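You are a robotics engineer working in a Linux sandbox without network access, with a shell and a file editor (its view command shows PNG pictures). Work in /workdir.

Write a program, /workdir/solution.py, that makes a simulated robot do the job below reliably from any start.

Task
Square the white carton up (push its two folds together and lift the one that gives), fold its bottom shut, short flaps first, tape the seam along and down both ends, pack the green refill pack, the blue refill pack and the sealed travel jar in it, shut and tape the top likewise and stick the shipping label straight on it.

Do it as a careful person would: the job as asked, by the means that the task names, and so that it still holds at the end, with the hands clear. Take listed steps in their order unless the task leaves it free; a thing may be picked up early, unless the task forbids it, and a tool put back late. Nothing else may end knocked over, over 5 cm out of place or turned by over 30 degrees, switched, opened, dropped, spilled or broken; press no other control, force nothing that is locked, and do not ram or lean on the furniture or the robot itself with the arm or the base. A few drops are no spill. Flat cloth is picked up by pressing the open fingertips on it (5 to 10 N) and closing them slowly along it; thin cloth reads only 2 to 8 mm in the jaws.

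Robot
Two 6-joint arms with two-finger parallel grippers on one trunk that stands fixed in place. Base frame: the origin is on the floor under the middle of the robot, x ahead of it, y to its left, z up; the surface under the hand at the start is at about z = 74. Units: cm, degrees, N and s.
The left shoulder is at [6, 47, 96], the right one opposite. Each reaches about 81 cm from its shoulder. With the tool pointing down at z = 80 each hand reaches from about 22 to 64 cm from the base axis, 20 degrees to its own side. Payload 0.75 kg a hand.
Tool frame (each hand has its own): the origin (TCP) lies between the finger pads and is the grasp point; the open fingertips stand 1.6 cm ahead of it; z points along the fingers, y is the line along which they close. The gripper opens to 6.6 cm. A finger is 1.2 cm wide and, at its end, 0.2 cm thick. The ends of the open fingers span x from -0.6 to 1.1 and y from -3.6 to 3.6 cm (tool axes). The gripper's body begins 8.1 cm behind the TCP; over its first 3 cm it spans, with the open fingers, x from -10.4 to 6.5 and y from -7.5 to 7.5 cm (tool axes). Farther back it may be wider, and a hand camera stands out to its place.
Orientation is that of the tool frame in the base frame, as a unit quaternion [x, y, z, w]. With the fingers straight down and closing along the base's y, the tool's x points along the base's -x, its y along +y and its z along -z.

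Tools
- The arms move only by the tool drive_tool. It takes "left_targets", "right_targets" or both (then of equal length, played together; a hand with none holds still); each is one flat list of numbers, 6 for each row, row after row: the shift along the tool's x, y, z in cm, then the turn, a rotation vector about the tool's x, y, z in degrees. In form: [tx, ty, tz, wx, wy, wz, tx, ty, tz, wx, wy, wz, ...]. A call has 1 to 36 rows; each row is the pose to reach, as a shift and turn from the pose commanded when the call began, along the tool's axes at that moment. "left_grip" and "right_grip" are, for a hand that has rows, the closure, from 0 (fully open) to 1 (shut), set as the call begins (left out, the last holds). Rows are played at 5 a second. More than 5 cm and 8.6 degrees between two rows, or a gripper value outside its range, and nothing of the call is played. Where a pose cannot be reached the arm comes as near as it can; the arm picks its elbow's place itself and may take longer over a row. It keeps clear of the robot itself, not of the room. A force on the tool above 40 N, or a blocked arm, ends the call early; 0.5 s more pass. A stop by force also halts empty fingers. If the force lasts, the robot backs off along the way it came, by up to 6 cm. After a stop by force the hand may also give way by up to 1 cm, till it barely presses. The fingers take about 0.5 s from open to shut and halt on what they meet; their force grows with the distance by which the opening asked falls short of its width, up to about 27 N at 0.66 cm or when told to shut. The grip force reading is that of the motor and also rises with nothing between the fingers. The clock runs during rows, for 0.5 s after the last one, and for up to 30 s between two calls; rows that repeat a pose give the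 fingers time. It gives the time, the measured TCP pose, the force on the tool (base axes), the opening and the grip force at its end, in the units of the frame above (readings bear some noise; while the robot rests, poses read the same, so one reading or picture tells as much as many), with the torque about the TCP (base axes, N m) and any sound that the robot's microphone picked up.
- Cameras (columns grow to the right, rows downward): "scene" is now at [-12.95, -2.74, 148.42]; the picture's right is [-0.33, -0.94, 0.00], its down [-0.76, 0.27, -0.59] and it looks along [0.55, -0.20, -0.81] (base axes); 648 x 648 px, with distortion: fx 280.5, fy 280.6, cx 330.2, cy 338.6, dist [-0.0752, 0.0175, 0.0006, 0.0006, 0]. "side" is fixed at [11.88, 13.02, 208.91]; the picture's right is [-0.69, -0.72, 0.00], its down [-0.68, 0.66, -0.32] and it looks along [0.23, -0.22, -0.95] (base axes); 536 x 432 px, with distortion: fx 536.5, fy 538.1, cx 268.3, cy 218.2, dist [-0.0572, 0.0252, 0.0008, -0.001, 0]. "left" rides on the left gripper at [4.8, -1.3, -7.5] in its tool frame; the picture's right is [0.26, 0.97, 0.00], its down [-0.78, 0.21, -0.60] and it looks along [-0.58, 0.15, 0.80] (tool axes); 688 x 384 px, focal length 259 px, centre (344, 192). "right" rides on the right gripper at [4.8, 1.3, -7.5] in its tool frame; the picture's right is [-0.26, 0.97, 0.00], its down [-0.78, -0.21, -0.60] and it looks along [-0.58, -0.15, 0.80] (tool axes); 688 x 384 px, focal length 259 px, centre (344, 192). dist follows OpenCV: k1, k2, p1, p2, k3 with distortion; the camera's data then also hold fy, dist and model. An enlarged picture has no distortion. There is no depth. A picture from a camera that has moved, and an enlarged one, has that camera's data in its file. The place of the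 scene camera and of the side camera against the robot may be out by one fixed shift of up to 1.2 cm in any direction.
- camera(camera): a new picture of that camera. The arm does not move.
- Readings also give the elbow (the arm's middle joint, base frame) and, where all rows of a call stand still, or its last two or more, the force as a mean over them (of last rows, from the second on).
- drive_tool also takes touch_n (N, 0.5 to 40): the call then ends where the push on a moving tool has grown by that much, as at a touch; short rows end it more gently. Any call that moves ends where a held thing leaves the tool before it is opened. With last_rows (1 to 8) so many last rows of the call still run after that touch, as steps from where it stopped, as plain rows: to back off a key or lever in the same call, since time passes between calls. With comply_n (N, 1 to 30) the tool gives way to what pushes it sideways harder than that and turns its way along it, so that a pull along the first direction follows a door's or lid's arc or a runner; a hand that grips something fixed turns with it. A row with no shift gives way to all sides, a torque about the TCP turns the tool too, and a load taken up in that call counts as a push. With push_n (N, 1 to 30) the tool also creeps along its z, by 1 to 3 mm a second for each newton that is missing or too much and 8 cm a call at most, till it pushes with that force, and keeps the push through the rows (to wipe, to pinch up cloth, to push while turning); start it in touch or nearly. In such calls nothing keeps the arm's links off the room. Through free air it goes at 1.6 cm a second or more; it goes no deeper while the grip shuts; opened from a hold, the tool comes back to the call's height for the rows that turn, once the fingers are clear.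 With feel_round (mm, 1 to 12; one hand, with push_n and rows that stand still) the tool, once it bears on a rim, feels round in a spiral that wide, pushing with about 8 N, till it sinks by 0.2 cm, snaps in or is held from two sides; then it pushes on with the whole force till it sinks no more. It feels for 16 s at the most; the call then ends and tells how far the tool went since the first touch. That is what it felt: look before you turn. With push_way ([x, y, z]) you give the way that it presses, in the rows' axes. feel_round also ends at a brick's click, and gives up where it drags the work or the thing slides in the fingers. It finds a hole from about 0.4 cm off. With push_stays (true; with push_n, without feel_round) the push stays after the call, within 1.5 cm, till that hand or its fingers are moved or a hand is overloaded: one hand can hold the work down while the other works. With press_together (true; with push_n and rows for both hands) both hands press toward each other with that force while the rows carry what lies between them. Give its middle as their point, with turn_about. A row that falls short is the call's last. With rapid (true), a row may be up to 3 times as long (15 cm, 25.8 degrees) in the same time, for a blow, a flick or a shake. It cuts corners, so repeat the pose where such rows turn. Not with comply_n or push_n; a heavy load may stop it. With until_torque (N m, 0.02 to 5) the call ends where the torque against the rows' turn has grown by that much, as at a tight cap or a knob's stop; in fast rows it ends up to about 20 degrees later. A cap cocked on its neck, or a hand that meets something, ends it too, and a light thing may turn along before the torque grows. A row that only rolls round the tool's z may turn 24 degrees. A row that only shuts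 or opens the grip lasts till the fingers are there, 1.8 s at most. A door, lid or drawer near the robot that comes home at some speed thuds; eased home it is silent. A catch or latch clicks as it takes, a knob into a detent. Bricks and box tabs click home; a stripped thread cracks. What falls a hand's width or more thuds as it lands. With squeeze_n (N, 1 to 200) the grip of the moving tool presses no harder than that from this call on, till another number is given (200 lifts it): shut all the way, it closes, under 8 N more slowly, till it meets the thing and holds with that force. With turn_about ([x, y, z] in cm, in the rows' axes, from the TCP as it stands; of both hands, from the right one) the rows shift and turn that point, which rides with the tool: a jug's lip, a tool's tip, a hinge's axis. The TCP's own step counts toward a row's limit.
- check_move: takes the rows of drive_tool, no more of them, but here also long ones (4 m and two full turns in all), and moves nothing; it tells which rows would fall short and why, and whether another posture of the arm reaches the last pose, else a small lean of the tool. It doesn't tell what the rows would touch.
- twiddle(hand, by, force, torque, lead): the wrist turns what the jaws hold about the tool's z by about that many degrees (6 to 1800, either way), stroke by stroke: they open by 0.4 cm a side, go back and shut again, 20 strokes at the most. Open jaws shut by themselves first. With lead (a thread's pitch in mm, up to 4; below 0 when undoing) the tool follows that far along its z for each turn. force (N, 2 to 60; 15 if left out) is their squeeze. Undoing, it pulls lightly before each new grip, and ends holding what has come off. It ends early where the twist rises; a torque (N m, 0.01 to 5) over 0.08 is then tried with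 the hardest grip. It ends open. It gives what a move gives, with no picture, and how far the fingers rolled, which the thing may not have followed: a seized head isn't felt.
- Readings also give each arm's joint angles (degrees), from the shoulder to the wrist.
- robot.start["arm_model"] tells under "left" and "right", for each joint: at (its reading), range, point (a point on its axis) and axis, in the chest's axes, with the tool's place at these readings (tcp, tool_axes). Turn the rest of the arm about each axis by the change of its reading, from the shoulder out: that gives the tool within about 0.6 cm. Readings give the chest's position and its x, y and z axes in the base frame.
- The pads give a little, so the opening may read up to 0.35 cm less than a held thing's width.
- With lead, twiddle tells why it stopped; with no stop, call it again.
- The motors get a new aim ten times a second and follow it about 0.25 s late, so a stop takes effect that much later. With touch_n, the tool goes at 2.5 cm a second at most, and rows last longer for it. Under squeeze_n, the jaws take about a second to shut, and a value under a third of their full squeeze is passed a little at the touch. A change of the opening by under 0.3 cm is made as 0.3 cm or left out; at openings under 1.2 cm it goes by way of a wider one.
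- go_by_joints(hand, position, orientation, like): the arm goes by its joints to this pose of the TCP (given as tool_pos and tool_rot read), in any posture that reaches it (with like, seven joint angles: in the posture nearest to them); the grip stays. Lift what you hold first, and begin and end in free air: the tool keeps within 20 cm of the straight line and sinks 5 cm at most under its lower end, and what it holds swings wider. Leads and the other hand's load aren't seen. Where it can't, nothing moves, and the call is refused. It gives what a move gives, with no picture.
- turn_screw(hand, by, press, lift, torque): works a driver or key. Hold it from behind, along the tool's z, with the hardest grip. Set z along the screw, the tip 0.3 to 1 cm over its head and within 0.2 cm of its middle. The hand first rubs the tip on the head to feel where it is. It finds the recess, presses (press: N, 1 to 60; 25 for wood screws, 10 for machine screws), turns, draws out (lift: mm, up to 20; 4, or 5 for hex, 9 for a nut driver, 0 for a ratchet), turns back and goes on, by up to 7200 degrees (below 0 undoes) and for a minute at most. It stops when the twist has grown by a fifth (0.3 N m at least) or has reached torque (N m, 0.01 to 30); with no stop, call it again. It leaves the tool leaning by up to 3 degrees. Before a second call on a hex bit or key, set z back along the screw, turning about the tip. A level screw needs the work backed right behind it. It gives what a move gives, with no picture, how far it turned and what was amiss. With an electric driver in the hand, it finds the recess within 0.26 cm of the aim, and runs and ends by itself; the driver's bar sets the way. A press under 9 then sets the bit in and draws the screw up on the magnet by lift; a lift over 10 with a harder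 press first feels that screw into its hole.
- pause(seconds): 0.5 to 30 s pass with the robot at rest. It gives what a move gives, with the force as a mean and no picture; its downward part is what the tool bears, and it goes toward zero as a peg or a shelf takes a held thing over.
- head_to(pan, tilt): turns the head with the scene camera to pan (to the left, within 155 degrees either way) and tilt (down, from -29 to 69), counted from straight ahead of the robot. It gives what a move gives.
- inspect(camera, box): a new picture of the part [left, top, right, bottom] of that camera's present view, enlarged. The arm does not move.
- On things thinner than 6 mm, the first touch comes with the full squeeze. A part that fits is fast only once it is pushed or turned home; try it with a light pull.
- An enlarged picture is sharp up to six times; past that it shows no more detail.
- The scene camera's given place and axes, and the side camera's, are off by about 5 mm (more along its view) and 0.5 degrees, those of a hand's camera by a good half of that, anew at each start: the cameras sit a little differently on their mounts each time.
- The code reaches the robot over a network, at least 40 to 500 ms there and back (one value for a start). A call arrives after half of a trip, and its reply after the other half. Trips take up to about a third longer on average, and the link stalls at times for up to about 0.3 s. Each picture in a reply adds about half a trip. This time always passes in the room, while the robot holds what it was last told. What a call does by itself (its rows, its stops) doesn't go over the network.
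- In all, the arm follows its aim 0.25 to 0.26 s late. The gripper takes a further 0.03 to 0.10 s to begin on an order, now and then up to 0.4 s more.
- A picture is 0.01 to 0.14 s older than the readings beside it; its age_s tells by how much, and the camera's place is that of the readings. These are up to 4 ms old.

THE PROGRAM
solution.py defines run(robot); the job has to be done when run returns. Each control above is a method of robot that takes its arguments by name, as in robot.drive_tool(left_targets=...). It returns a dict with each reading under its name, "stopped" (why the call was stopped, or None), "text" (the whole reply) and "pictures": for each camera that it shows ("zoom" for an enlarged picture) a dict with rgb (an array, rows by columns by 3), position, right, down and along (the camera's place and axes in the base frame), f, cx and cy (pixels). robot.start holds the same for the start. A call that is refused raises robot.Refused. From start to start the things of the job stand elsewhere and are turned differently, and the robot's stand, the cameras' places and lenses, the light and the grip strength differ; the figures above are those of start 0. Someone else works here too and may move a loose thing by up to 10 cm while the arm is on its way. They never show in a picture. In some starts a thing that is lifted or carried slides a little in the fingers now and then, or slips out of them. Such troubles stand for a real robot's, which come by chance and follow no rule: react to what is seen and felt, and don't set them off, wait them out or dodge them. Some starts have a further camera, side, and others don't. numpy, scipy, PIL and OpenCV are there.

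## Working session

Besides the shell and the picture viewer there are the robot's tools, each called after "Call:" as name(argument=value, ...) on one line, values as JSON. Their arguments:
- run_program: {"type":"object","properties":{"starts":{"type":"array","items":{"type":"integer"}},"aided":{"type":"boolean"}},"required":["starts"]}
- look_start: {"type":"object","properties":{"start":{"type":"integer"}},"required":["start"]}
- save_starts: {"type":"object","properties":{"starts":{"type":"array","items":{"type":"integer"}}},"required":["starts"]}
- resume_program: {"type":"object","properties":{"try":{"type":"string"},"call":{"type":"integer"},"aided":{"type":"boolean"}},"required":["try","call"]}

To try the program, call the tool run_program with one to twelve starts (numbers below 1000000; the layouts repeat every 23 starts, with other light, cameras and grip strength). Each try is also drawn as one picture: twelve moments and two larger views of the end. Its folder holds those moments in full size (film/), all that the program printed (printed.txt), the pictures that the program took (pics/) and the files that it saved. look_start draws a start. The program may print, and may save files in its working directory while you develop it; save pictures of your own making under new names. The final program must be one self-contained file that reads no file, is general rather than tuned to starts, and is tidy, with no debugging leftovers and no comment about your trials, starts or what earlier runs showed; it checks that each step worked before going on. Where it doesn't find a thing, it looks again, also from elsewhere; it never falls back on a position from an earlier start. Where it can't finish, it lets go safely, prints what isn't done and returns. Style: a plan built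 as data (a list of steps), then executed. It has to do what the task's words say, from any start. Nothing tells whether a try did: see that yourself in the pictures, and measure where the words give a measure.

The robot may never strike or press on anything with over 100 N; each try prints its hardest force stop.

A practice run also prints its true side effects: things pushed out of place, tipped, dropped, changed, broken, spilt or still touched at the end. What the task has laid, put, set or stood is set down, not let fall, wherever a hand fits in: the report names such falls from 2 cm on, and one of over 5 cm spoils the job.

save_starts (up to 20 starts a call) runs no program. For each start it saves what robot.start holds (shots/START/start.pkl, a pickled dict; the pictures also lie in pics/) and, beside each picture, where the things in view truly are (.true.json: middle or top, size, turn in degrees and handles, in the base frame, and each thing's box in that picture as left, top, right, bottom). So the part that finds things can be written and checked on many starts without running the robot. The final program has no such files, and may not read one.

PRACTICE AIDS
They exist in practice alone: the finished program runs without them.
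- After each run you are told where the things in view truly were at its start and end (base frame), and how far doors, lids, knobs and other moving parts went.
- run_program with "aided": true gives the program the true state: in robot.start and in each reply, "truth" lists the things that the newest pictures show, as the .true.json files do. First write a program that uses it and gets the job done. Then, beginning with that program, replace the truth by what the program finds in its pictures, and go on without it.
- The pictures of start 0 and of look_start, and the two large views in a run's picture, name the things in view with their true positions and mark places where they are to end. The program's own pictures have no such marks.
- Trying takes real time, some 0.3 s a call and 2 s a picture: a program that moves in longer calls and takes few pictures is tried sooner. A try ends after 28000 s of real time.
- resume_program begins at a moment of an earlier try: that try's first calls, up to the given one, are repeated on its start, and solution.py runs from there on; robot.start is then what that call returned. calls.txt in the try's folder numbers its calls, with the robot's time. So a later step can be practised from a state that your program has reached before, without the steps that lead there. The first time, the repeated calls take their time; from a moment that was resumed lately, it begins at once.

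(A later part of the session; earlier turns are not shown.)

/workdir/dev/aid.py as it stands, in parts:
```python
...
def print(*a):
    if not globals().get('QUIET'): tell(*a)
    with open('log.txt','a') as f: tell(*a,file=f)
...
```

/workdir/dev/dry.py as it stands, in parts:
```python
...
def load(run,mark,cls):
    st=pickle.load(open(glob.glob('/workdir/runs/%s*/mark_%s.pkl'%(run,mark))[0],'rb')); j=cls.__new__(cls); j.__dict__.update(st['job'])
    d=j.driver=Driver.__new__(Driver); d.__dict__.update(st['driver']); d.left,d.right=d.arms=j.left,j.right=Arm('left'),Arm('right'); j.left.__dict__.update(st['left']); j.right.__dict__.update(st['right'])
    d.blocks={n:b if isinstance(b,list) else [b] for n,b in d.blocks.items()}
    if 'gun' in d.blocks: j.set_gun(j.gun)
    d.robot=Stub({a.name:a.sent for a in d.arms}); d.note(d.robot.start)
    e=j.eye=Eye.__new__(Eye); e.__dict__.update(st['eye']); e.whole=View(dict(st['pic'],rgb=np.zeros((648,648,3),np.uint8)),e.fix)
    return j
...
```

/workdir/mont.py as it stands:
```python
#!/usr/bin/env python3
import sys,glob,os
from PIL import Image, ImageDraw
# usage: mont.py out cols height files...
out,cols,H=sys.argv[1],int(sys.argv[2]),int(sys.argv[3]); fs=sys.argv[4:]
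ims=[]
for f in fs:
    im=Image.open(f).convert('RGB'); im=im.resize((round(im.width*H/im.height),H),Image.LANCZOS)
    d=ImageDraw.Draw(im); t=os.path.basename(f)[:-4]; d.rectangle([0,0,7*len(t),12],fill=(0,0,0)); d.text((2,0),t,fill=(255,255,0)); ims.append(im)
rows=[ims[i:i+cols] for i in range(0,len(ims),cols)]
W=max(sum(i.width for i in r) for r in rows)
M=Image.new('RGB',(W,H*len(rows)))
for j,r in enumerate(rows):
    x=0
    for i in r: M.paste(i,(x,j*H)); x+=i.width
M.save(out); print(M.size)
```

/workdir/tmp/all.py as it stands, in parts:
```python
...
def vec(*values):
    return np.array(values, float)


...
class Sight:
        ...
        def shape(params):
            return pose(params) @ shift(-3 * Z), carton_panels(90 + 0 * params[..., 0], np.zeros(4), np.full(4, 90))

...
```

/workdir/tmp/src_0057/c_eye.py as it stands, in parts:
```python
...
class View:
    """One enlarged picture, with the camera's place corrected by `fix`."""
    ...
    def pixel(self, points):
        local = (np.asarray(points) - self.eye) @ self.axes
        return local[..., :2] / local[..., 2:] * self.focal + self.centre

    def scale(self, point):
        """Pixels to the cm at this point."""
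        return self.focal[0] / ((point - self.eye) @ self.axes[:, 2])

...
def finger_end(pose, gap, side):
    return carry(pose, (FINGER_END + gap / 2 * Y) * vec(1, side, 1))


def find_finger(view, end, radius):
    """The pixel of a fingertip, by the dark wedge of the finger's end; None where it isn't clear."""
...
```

```bash
cd /workdir; m(){ o=$1; s=$2; shift 2; f=""; for n in "$@"; do f="$f $(ls runs/166_start$s/pics/${n}_*.png | head -1)"; done; echo $f; }
python3 mont.py tmp/m.png 4 250 $(m a 1270 096 100 109 111 119 121) $(m a 1275 578 580 590 592 601 603 610 615 617 631) ; python3 mont.py tmp/m2.png 4 280 $(m a 1273 251 252 254 257 259 263 ) $(m a 1287 157 159 165 170 185 198); python3 mont.py tmp/m3.png 5 280 $(m a 1268 379 380 385 395 402 408 417 425 432 440) $(m a 1278 596 597 598 603 605) $(m a 1286 754 767 770 787 789)
```

```text
(1396, 1000)
(1564, 840)
(1622, 1120)
```

View /workdir/tmp/m.png

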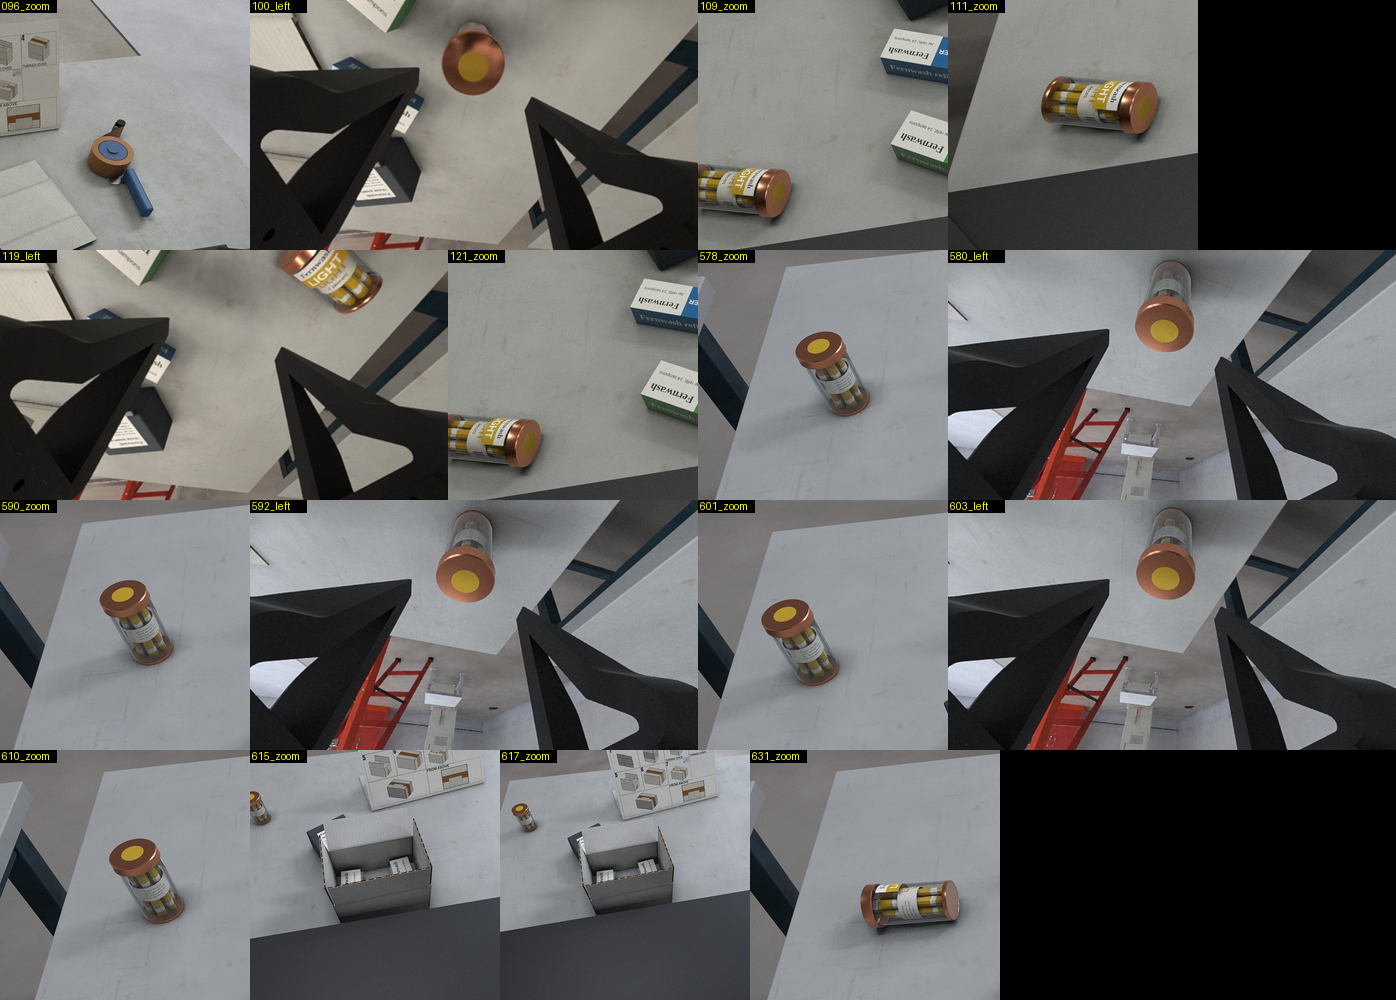

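View /workdir/tmp/m2.png

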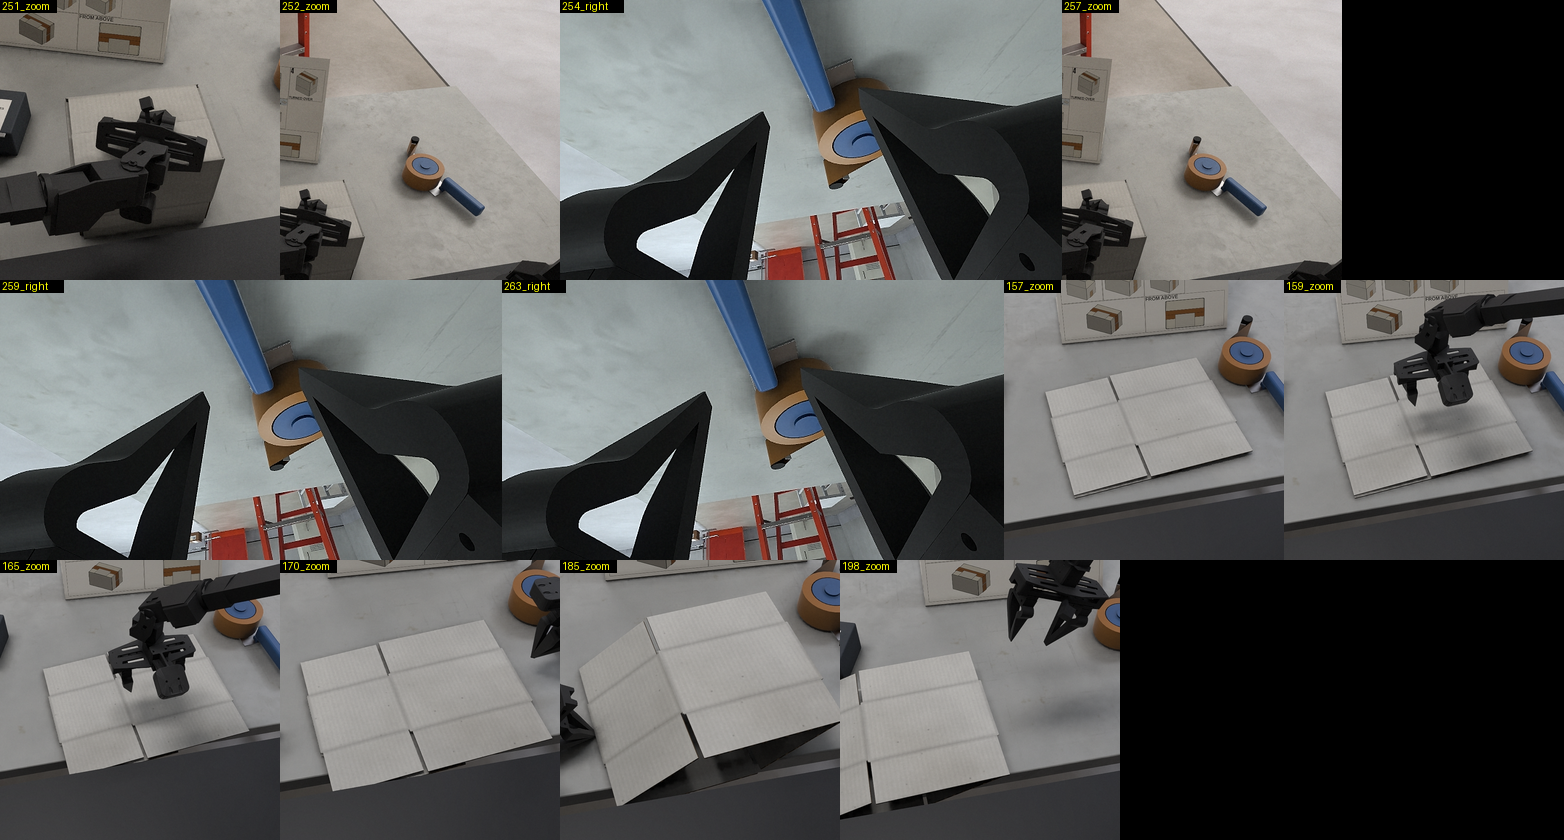

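View /workdir/tmp/m3.png

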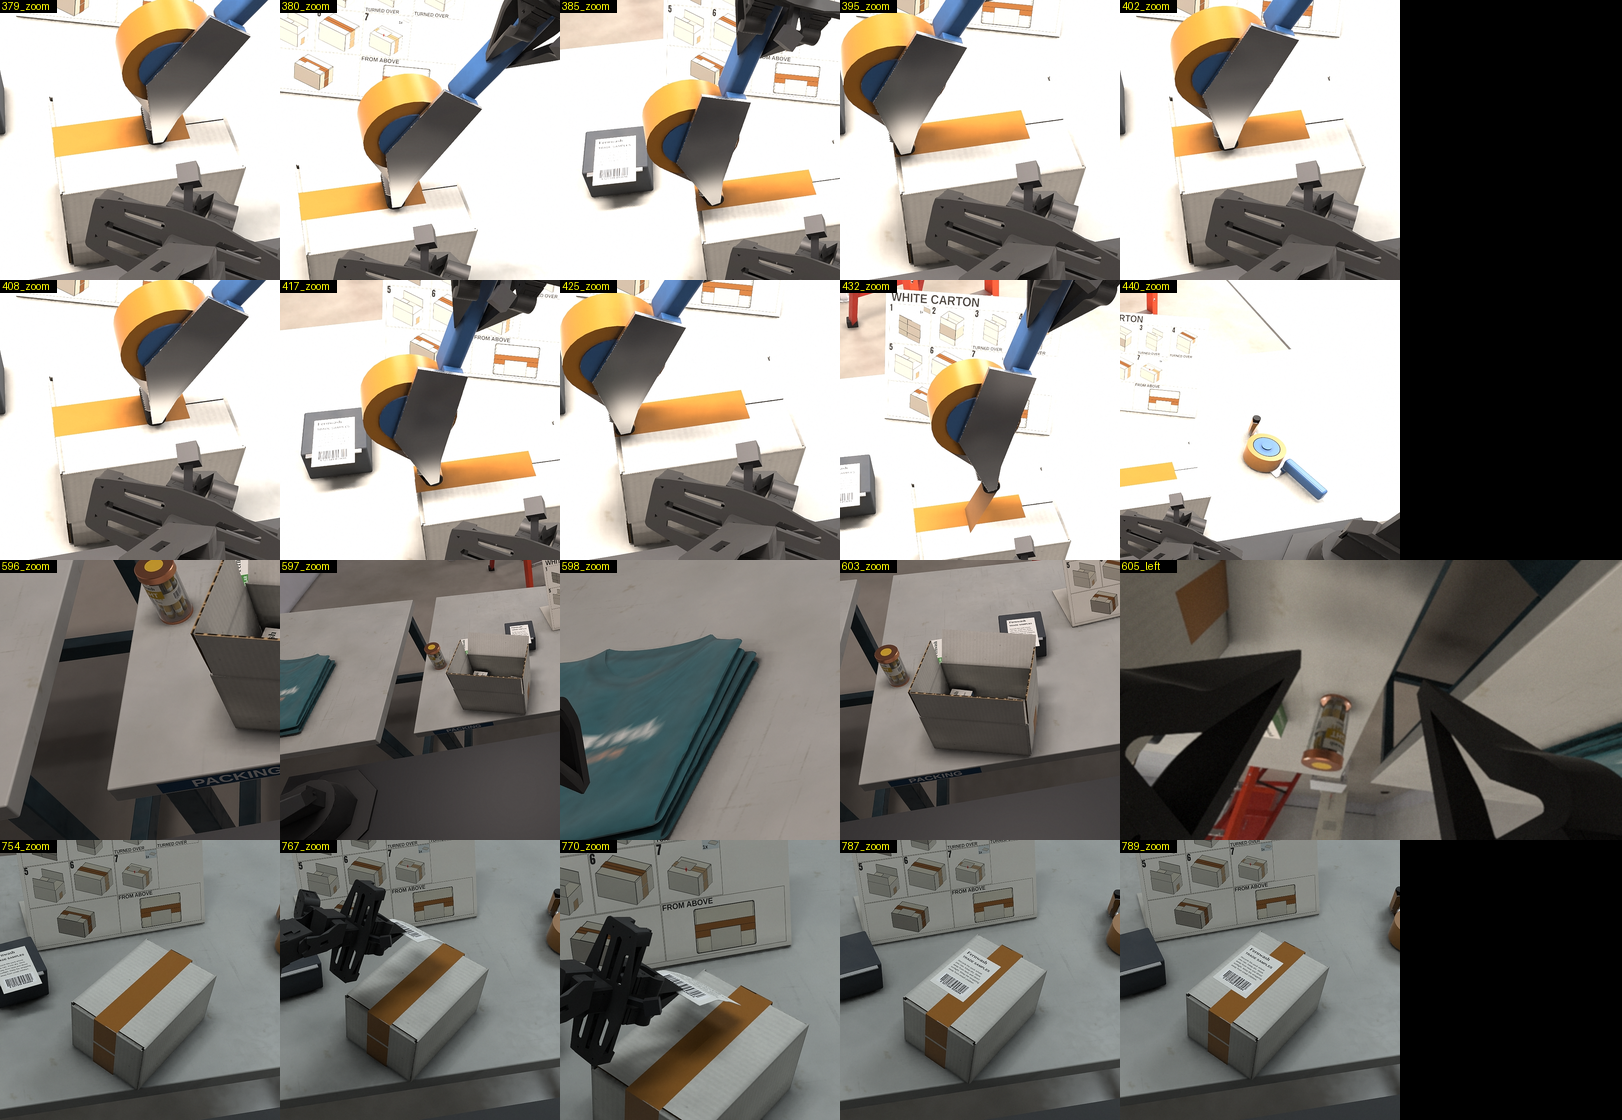

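```bash
cd /workdir; c(){ awk -v a=$2 -v b=$3 '$1>=a&&$1<=b{printf "%s:%s %.1f ", $1, substr($4,1,3), $2-t} {t=$2}' runs/166_start$1/calls.txt; echo; echo; }; c 1270 78 100; grep -n camera runs/166_start1275/calls.txt | tail -14 | tr '\n' ' '; c 1275 515 590; c 1283 385 425; c 1286 690 735; sed -n '/^class Features/,/def fit/p' src/d_fit.py src/c_eye.py; sed -n '/^def patch/,$p' src/d_model.py | cut -c1-170
```

```text
78:dri 4.8 79:cam 0.1 80:dri 2.2 81:dri 1.0 82:dri 0.9 83:dri 1.4 84:dri 2.0 85:dri 1.7 86:dri 3.0 87:ins 0.1 88:ins 0.4 89:ins 0.5 90:dri 2.0 91:dri 1.0 92:dri 1.3 93:dri 1.0 94:ins 0.1 95:dri 4.2 96:cam 0.1 97:dri 3.2 98:ins 0.1 99:ins 0.7 100:ins 0.5 

503:503 1041.8 s camera 514:514 1060.1 s camera 525:525 1078.2 s camera 536:536 1097.1 s camera 547:547 1115.3 s camera 564:564 1149.5 s camera 565:565 1150.0 s camera 567:567 1154.1 s camera 586:586 1188.4 s camera 587:587 1188.9 s camera 589:589 1192.8 s camera 603:603 1215.9 s camera 604:604 1216.5 s camera 606:606 1220.5 s camera 515:dri 2.3 516:dri 1.0 517:dri 1.0 518:dri 1.0 519:dri 1.4 520:dri 2.2 521:dri 1.8 522:dri 3.4 523:ins 0.1 524:dri 3.8 525:cam 0.1 526:dri 2.5 527:dri 0.9 528:dri 1.0 529:dri 1.0 530:dri 1.4 531:dri 2.4 532:dri 1.8 533:dri 3.6 534:ins 0.1 535:dri 4.1 536:cam 0.1 537:dri 2.4 538:dri 1.0 539:dri 1.0 540:dri 1.0 541:dri 1.4 542:dri 2.0 543:dri 1.8 544:dri 3.7 545:ins 0.1 546:dri 3.7 547:cam 0.1 548:dri 2.5 549:dri 1.0 550:dri 1.4 551:dri 6.1 552:dri 1.9 553:dri 3.6 554:ins 0.1 555:dri 2.1 556:dri 1.1 557:dri 1.4 558:dri 1.0 559:ins 0.1 560:ins 1.7 561:dri 6.7 562:ins 0.1 563:ins 1.4 564:cam 2.0 565:cam 0.5 566:dri 4.0 567:cam 0.1 568:dri 2.4 569:dri 1.0 570:dri 1.4 571:dri 6.2 572:dri 1.7 573:dri 3.7 574:ins 0.1 575:ins 0.6 576:ins 0.7 577:dri 1.9 578:dri 1.0 579:dri 1.4 580:dri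 1.0 581:ins 0.1 582:ins 1.5 583:dri 6.2 584:ins 0.1 585:ins 1.4 586:cam 1.9 587:cam 0.5 588:dri 3.8 589:cam 0.1 590:dri 3.7 

385:dri 3.7 386:go_ 0.8 387:dri 7.8 388:dri 2.2 389:dri 1.6 390:dri 1.8 391:dri 2.6 392:ins 0.1 393:ins 0.8 394:ins 0.9 395:dri 4.6 396:cam 0.1 397:dri 4.1 398:dri 3.5 399:cam 0.0 400:dri 3.9 401:ins 2.1 402:dri 7.3 403:dri 7.9 404:dri 1.4 405:dri 3.0 406:dri 6.2 407:go_ 0.8 408:dri 1.4 409:dri 3.0 410:dri 6.2 411:ins 0.1 412:ins 0.8 413:ins 2.2 414:dri 7.2 415:dri 1.0 416:dri 7.5 417:dri 1.4 418:dri 3.0 419:dri 6.3 420:go_ 0.8 421:dri 1.3 422:dri 3.0 423:dri 6.3 424:ins 0.0 425:ins 1.0 

690:dri 2.1 691:dri 5.6 692:dri 4.3 693:ins 0.4 694:ins 1.3 695:dri 12.1 696:dri 1.3 697:dri 1.2 698:dri 2.3 699:dri 1.3 700:dri 1.3 701:dri 2.0 702:dri 5.7 703:dri 8.2 704:dri 2.6 705:ins 0.4 706:ins 0.9 707:dri 2.6 708:dri 1.3 709:ins 0.4 710:dri 2.9 711:dri 1.6 712:dri 1.9 713:dri 1.7 714:dri 4.3 715:dri 2.0 716:dri 2.7 717:dri 1.9 718:dri 1.7 719:dri 3.3 720:dri 4.3 721:go_ 1.1 722:dri 1.9 723:dri 3.3 724:dri 5.7 725:ins 0.3 726:ins 1.4 727:ins 1.1 728:ins 1.3 729:dri 2.4 730:dri 1.3 731:dri 1.7 732:dri 1.3 733:ins 0.4 734:ins 1.2 735:ins 1.1 

class Features:
    """Maps of a picture's edges and colours, without the arms, at three degrees of blur."""

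    def __init__(self, view, point, balls, white):
        self.view, scale = view, view.scale(point)
        rgb = cv2.GaussianBlur(view.rgb, (0, 0), 1.0)
        hue, colour, value = cv2.split(cv2.cvtColor(np.float32(rgb / white), cv2.COLOR_RGB2HSV))
        arms = np.zeros(value.shape, np.uint8)
        for ball in balls[(balls[:, :3] - view.eye) @ view.axes[:, 2] > balls[:, 3] + 1]:
            cv2.circle(arms, np.int32(view.pixel(ball[:3])).tolist(), int((ball[3] + 1.2) * view.scale(ball[:3])), 1, -1)
        arms = cv2.dilate(arms & (value < 0.55) & (colour < 0.35), np.ones((7, 7), np.uint8))

        def tinted(low, high, least):
            return (hue > low) & (hue < high) & (colour > least) & (value > 0.15)

        edges = self.edges(rgb) * (1 - arms)
        colours = np.float32([tinted(80, 165, 0.3), tinted(190, 240, 0.33), tinted(38, 62, 0.45), tinted(8, 38, 0.38),
                              value < 0.6, (value > 0.85) & (colour < 0.2)]) * (1 - arms)
        self.maps = []
        for blur in BLURS:
            sigma = max(blur * scale, 1.0)
            maps = [self.blurred(edge, sigma) * sigma * 2.5 for edge in (*edges, edges.max(0))]
            maps += [self.blurred(layer, sigma * 0.6) for layer in (*colours, np.float32(arms))]
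            maps = np.uint8(np.clip(maps, 0, 1) * 255)
            maps[:, [0, -1]] = maps[:, :, [0, -1]] = 0
            maps[MASKED, [0, -1]] = maps[MASKED, :, [0, -1]] = 255
            self.maps.append(maps)

    @staticmethod
    def blurred(image, sigma):
        if sigma < 3:
            return cv2.GaussianBlur(image, (0, 0), sigma)
        small = cv2.resize(image, None, fx=1 / 3, fy=1 / 3, interpolation=cv2.INTER_AREA)
        return cv2.resize(cv2.GaussianBlur(small, (0, 0), sigma / 3), image.shape[::-1])

    @staticmethod
    def edges(rgb):
        """Thin edges, sorted into eight directions."""
        mix = np.float32([[0.33, 0.34, 0.33], [0.25, 0, -0.25], [-0.15, 0.3, -0.15]])
        logs = np.log(rgb + 25) @ mix.T
        across, down = cv2.Sobel(logs, -1, 1, 0) / 8, cv2.Sobel(logs, -1, 0, 1) / 8
        strongest = np.hypot(across, down).argmax(2)[..., None]
        across, down = (np.take_along_axis(slope, strongest, 2)[..., 0] for slope in (across, down))
        strength = np.hypot(across, down) + 1e-9
        rows, columns = np.indices(strength.shape, np.float32)
        crest = np.all([strength >= cv2.remap(strength, columns + k * across / strength, rows + k * down / strength,
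                                              cv2.INTER_LINEAR) for k in (-1, 1)], 0)
        weight = crest * np.clip((strength / np.median(strength) - 2) / 3, 0, 1)
        angle = atan(across, -down)
        return np.float32([weight * np.maximum(cos(2 * (angle - 22.5 * k)), 0) ** 3 for k in range(8)])

    def values(self, model, blur=2, kind=None):
        pixels = self.view.pixel(model[..., :3])
        if kind is None:
            way = self.view.pixel(model[..., :3] + 0.2 * model[..., 3:6]) - pixels
            kind = np.where(model[..., 6] == EDGE, np.rint(atan(way[..., 1], way[..., 0]) / 22.5) % 8, model[..., 6])
        maps = self.maps[blur]
        pixels = np.clip(np.rint(pixels), 0, vec(*maps.shape[:0:-1]) - 1).astype(int)
        return maps[np.asarray(kind, int), pixels[..., 1], pixels[..., 0]] / 255

    def score(self, model, blur):
        return (self.values(model, blur) * model[..., 7]).sum(-1)

    def quality(self, model):
        """The share of the model that the picture bears out, of all that the arms leave in view."""
        weight = np.maximum(model[:, 7], 0)
        return self.score(model, 2) / max(weight @ (1 - self.values(model, 2, MASKED)), 0.4 * weight.sum())

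    def fit(self, model, start, spread, steps):
```

```bash
cd /workdir; sed -n '/def look_from/,/^class /p' src/c_eye.py | head -40; sed -n '/^class View/,/^class Eye/p' src/c_eye.py; grep -n "jar" src/d_model.py; python3 - <<'E'
import numpy as np,cv2,json,glob
from PIL import Image
a=np.asarray(Image.open('runs/166_start1268/pics/379_zoom.png').convert('RGB')); h=a.shape[0]/280
for x,y in((70,140),(100,135),(125,132),(180,128)):
    p=a[int(y*h),int(x*h)]; print(p,cv2.cvtColor(np.float32([[p/255]]),cv2.COLOR_RGB2HSV))
for s,n in((1270,'100_left'),(1275,'580_left'),(1273,'100_left'),(1287,'100_left'),(1286,'736_left')):
    try: a=np.asarray(Image.open('runs/166_start%d/pics/%s.png'%(s,n)).convert('RGB')); print(s,a.shape)
    except Exception as e: print(e)
E
```

```text
    def look_from(self, arm):
        """A picture from the camera on this hand."""
        picture = self.robot.camera(camera=arm.name)['pictures'][arm.name]
        error = arm.pose @ inverse(arm.read)
        return View(picture, np.r_[carry(error, picture['position']) - picture['position'], turn_of(error)])

    def mend(self, fix):
        self.fix = fix
        self.whole.mend(fix)


def finger_end(pose, gap, side):
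    return carry(pose, (FINGER_END + gap / 2 * Y) * vec(1, side, 1))


def find_finger(view, end, radius):
    """The pixel of a fingertip, by the dark wedge of the finger's end; None where it isn't clear."""
    wedge = view.pixel(end)
    tip, root, scale = wedge[:4].mean(0), wedge[4:].mean(0), view.scale(end[0])
    half = int(3.6 * scale)
    inside = np.zeros((2 * half + 1,) * 2, np.uint8)
    cv2.fillConvexPoly(inside, cv2.convexHull(np.int32((wedge - tip + half) * 16)), 1, shift=4)
    depth = cv2.distanceTransform(inside, cv2.DIST_L2, 5) - cv2.distanceTransform(1 - inside, cv2.DIST_L2, 5)
    grid = np.dstack(np.meshgrid(*[np.arange(-half, half + 1)] * 2))
    band = (np.abs(depth) < 0.3 * scale) & (grid @ (root - tip) < 0.7 * norm(root - tip) ** 2)
    dark, light = band & (depth > 0), band & (depth < 0)
    kernel = np.float32(light / light.sum() - dark / dark.sum())
    bright = np.percentile(view.grey, 85)
    match = cv2.filter2D(np.clip((view.grey / bright - 0.4) / 0.2, 0, 1), -1, kernel)
    rows, columns = np.indices(match.shape)
    match[np.hypot(columns - tip[0], rows - tip[1]) > radius * scale] = 0
    top = np.maximum(match - match.max() + 0.03, 0)
    if match.max() < 0.7:
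        return None
    return vec((top * columns).sum(), (top * rows).sum()) / top.sum()


class Calibration:
class View:
    """One enlarged picture, with the camera's place corrected by `fix`."""

    def __init__(self, picture, fix):
        self.picture = picture
        self.focal = vec(picture['f'], picture.get('fy', picture['f']))
        self.centre = vec(picture['cx'], picture['cy'])
        self.mend(fix)

    @property
    def rgb(self):
        return np.asarray(self.picture['rgb'], np.float32)

    @property
    def grey(self):
        return self.rgb.mean(2)

    def mend(self, fix):
        given = np.column_stack([self.picture[axis] for axis in ('right', 'down', 'along')])
        self.axes = screw(0 * Z, fix[3:])[:3, :3] @ given
        self.eye = self.picture['position'] + fix[:3]

    def pixel(self, points):
        local = (np.asarray(points) - self.eye) @ self.axes
        return local[..., :2] / local[..., 2:] * self.focal + self.centre

    def scale(self, point):
        """Pixels to the cm at this point."""
        return self.focal[0] / ((point - self.eye) @ self.axes[:, 2])

    def ground(self, pixels, z):
        """Where these pixels lie on the level plane at height z."""
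        flat = (np.asarray(pixels) - self.centre) / self.focal
        rays = np.concatenate([flat, np.ones_like(flat[..., :1])], -1) @ self.axes.T
        return self.eye + rays * (z - self.eye[2]) / rays[..., 2:]

    def at(self, pixels, image=None):
        """The picture's values at these pixels; NaN outside it."""
        image = self.rgb if image is None else image
        flat = np.asarray(pixels, np.float32).reshape(-1, 2)
        grid = np.resize(flat, (len(flat) // 512 + 1, 512, 2))
        values = cv2.remap(image, grid, None, cv2.INTER_LINEAR, borderValue=(np.nan,) * 4)
        return values.reshape(-1, *image.shape[2:])[:len(flat)].reshape(np.shape(pixels)[:-1] + image.shape[2:])

    def hidden(self, points, balls):
        """Whether balls stand between the camera and each point."""
        rays, middles = np.asarray(points) - self.eye, balls[:, :3] - self.eye
        along = unit(rays) @ middles.T
        aside = (middles ** 2).sum(1) - along ** 2
        return ((aside < balls[:, 3] ** 2) & (along < norm(rays)[..., None] + balls[:, 3])).any(-1)


class Eye:
6:GOODS = {'green pack': vec(5.75, 2.6, 2), 'blue pack': vec(5.75, 2.6, 2), 'jar': vec(2.8, 2.8, 5.1)}
39:GOODS_COLOURS = {'green pack': GREEN, 'blue pack': BLUE, 'jar': YELLOW}
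42:    'jar': np.concatenate([ring(0, 0, 5.1, 0.4, YELLOW, 2), ring(0, 0, 5.1, 1.05, YELLOW, 2), ring(0, 0, 5.1, 1.3, EDGE),
[255 205  93] [[[41.481476  0.635294  1.      ]]]
[255 202  91] [[[40.609753    0.64313716  1.        ]]]
[248 156  74] [[[28.27586    0.7016128  0.972549 ]]]
[175 116  67] [[[27.222212    0.61714274  0.6862745 ]]]
1270 (384, 688, 3)
1275 (384, 688, 3)
[Errno 2] No such file or directory: 'runs/166_start1273/pics/100_left.png'
1287 (384, 688, 3)
1286 (384, 688, 3)
```

```bash
cd /workdir; cat > tmp/h.py <<'E'
import glob,json
from PIL import Image
exec(''.join(open(f).read() for f in sorted(glob.glob('/workdir/src/[a-c]*.py'))))
np.set_printoptions(precision=2,suppress=True)
for d in sorted(glob.glob('runs/166_*')):
    out=[]
    for f in sorted(glob.glob(d+'/pics/*_left.png'))[1:4]:
        m=json.load(open(f[:-3]+'json')); m=m.get('camera',m) if isinstance(m.get('camera'),dict) else m
        pic={k:np.array(m[k]) for k in('position','right','down','along','f','cx','cy')}; pic['rgb']=np.asarray(Image.open(f).convert('RGB'))
        v=View(pic,np.zeros(6)); A=np.array([[0.26,0.97,0],[-0.78,0.21,-0.6],[-0.58,0.15,0.8]]).T; u,_,w=np.linalg.svd(A); A=u@w
        pose=np.eye(4); pose[:3,:3]=v.axes@A.T; pose[:3,3]=v.eye-pose[:3,:3]@vec(4.8,-1.3,-7.5); o=[]
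        for side in(-1,1):
            e=finger_end(pose,6.6,side); p=find_finger(v,e,1.0)
            o.append(None if p is None else (p-v.pixel(e)[:4].mean(0))/v.scale(e[0]))
        out.append(' '.join('   none   ' if x is None else str(x) for x in o))
    print(d[-4:],' | '.join(out))
E
timeout 60 python3 tmp/h.py; grep -n "^FINGER_END" -A3 src/c_eye.py
```

```text
1268 [ 0.01 -0.05] [-0.09 -0.11] | [-0.01 -0.07]    none    |    none    [-0.05 -0.09]
1270 [-0.09 -0.41] [ 0.09 -0.32] | [-0.09 -0.41] [ 0.1  -0.32] | [-0.09 -0.41] [ 0.1  -0.32]
1273    none    [-0.23 -0.24] | [-0.08 -0.23] [-0.22 -0.25] |    none    [-0.22 -0.24]
1275    none    [-0.47  0.38] | [-0.59  0.35] [-0.5   0.35] | [-0.58  0.34]    none   
1276 [-0.61  0.06] [-0.43  0.07] | [-0.63  0.08] [-0.42  0.07] |    none       none   
1278 [-0.59  0.44] [-0.58  0.41] |    none    [-0.57  0.43] | [-0.57  0.44] [-0.53  0.47]
1279    none    [0.2  0.09] | [-0.08  0.08] [0.2  0.08] | [-0.06  0.06]    none   
1281 [-0.02  0.29] [-0.35  0.21] | [-0.01  0.3 ] [-0.36  0.19] | [0.02 0.26] [-0.37  0.17]
1283 [-0.47 -0.1 ] [-0.18  0.05] | [-0.48 -0.1 ] [-0.18  0.05] | [-0.46 -0.11] [-0.18  0.05]
1284 [-0.19  0.04] [0.14 0.08] | [-0.19  0.04]    none    |    none    [0.14 0.08]
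1286 [-0.27 -0.33] [ 0.03 -0.27] | [-0.29 -0.33]    none    |    none    [ 0.03 -0.26]
1287    none    [ 0.16 -0.05] | [ 0.04 -0.04]    none    |    none       none   
3:FINGER_END = np.array([*product((-0.17, 0.85), (0, 0.15), [1.6]), *product((-1.25, 1.4), (0.28, 1.5), [-1.4])])
4-
5-
6-class View:
```

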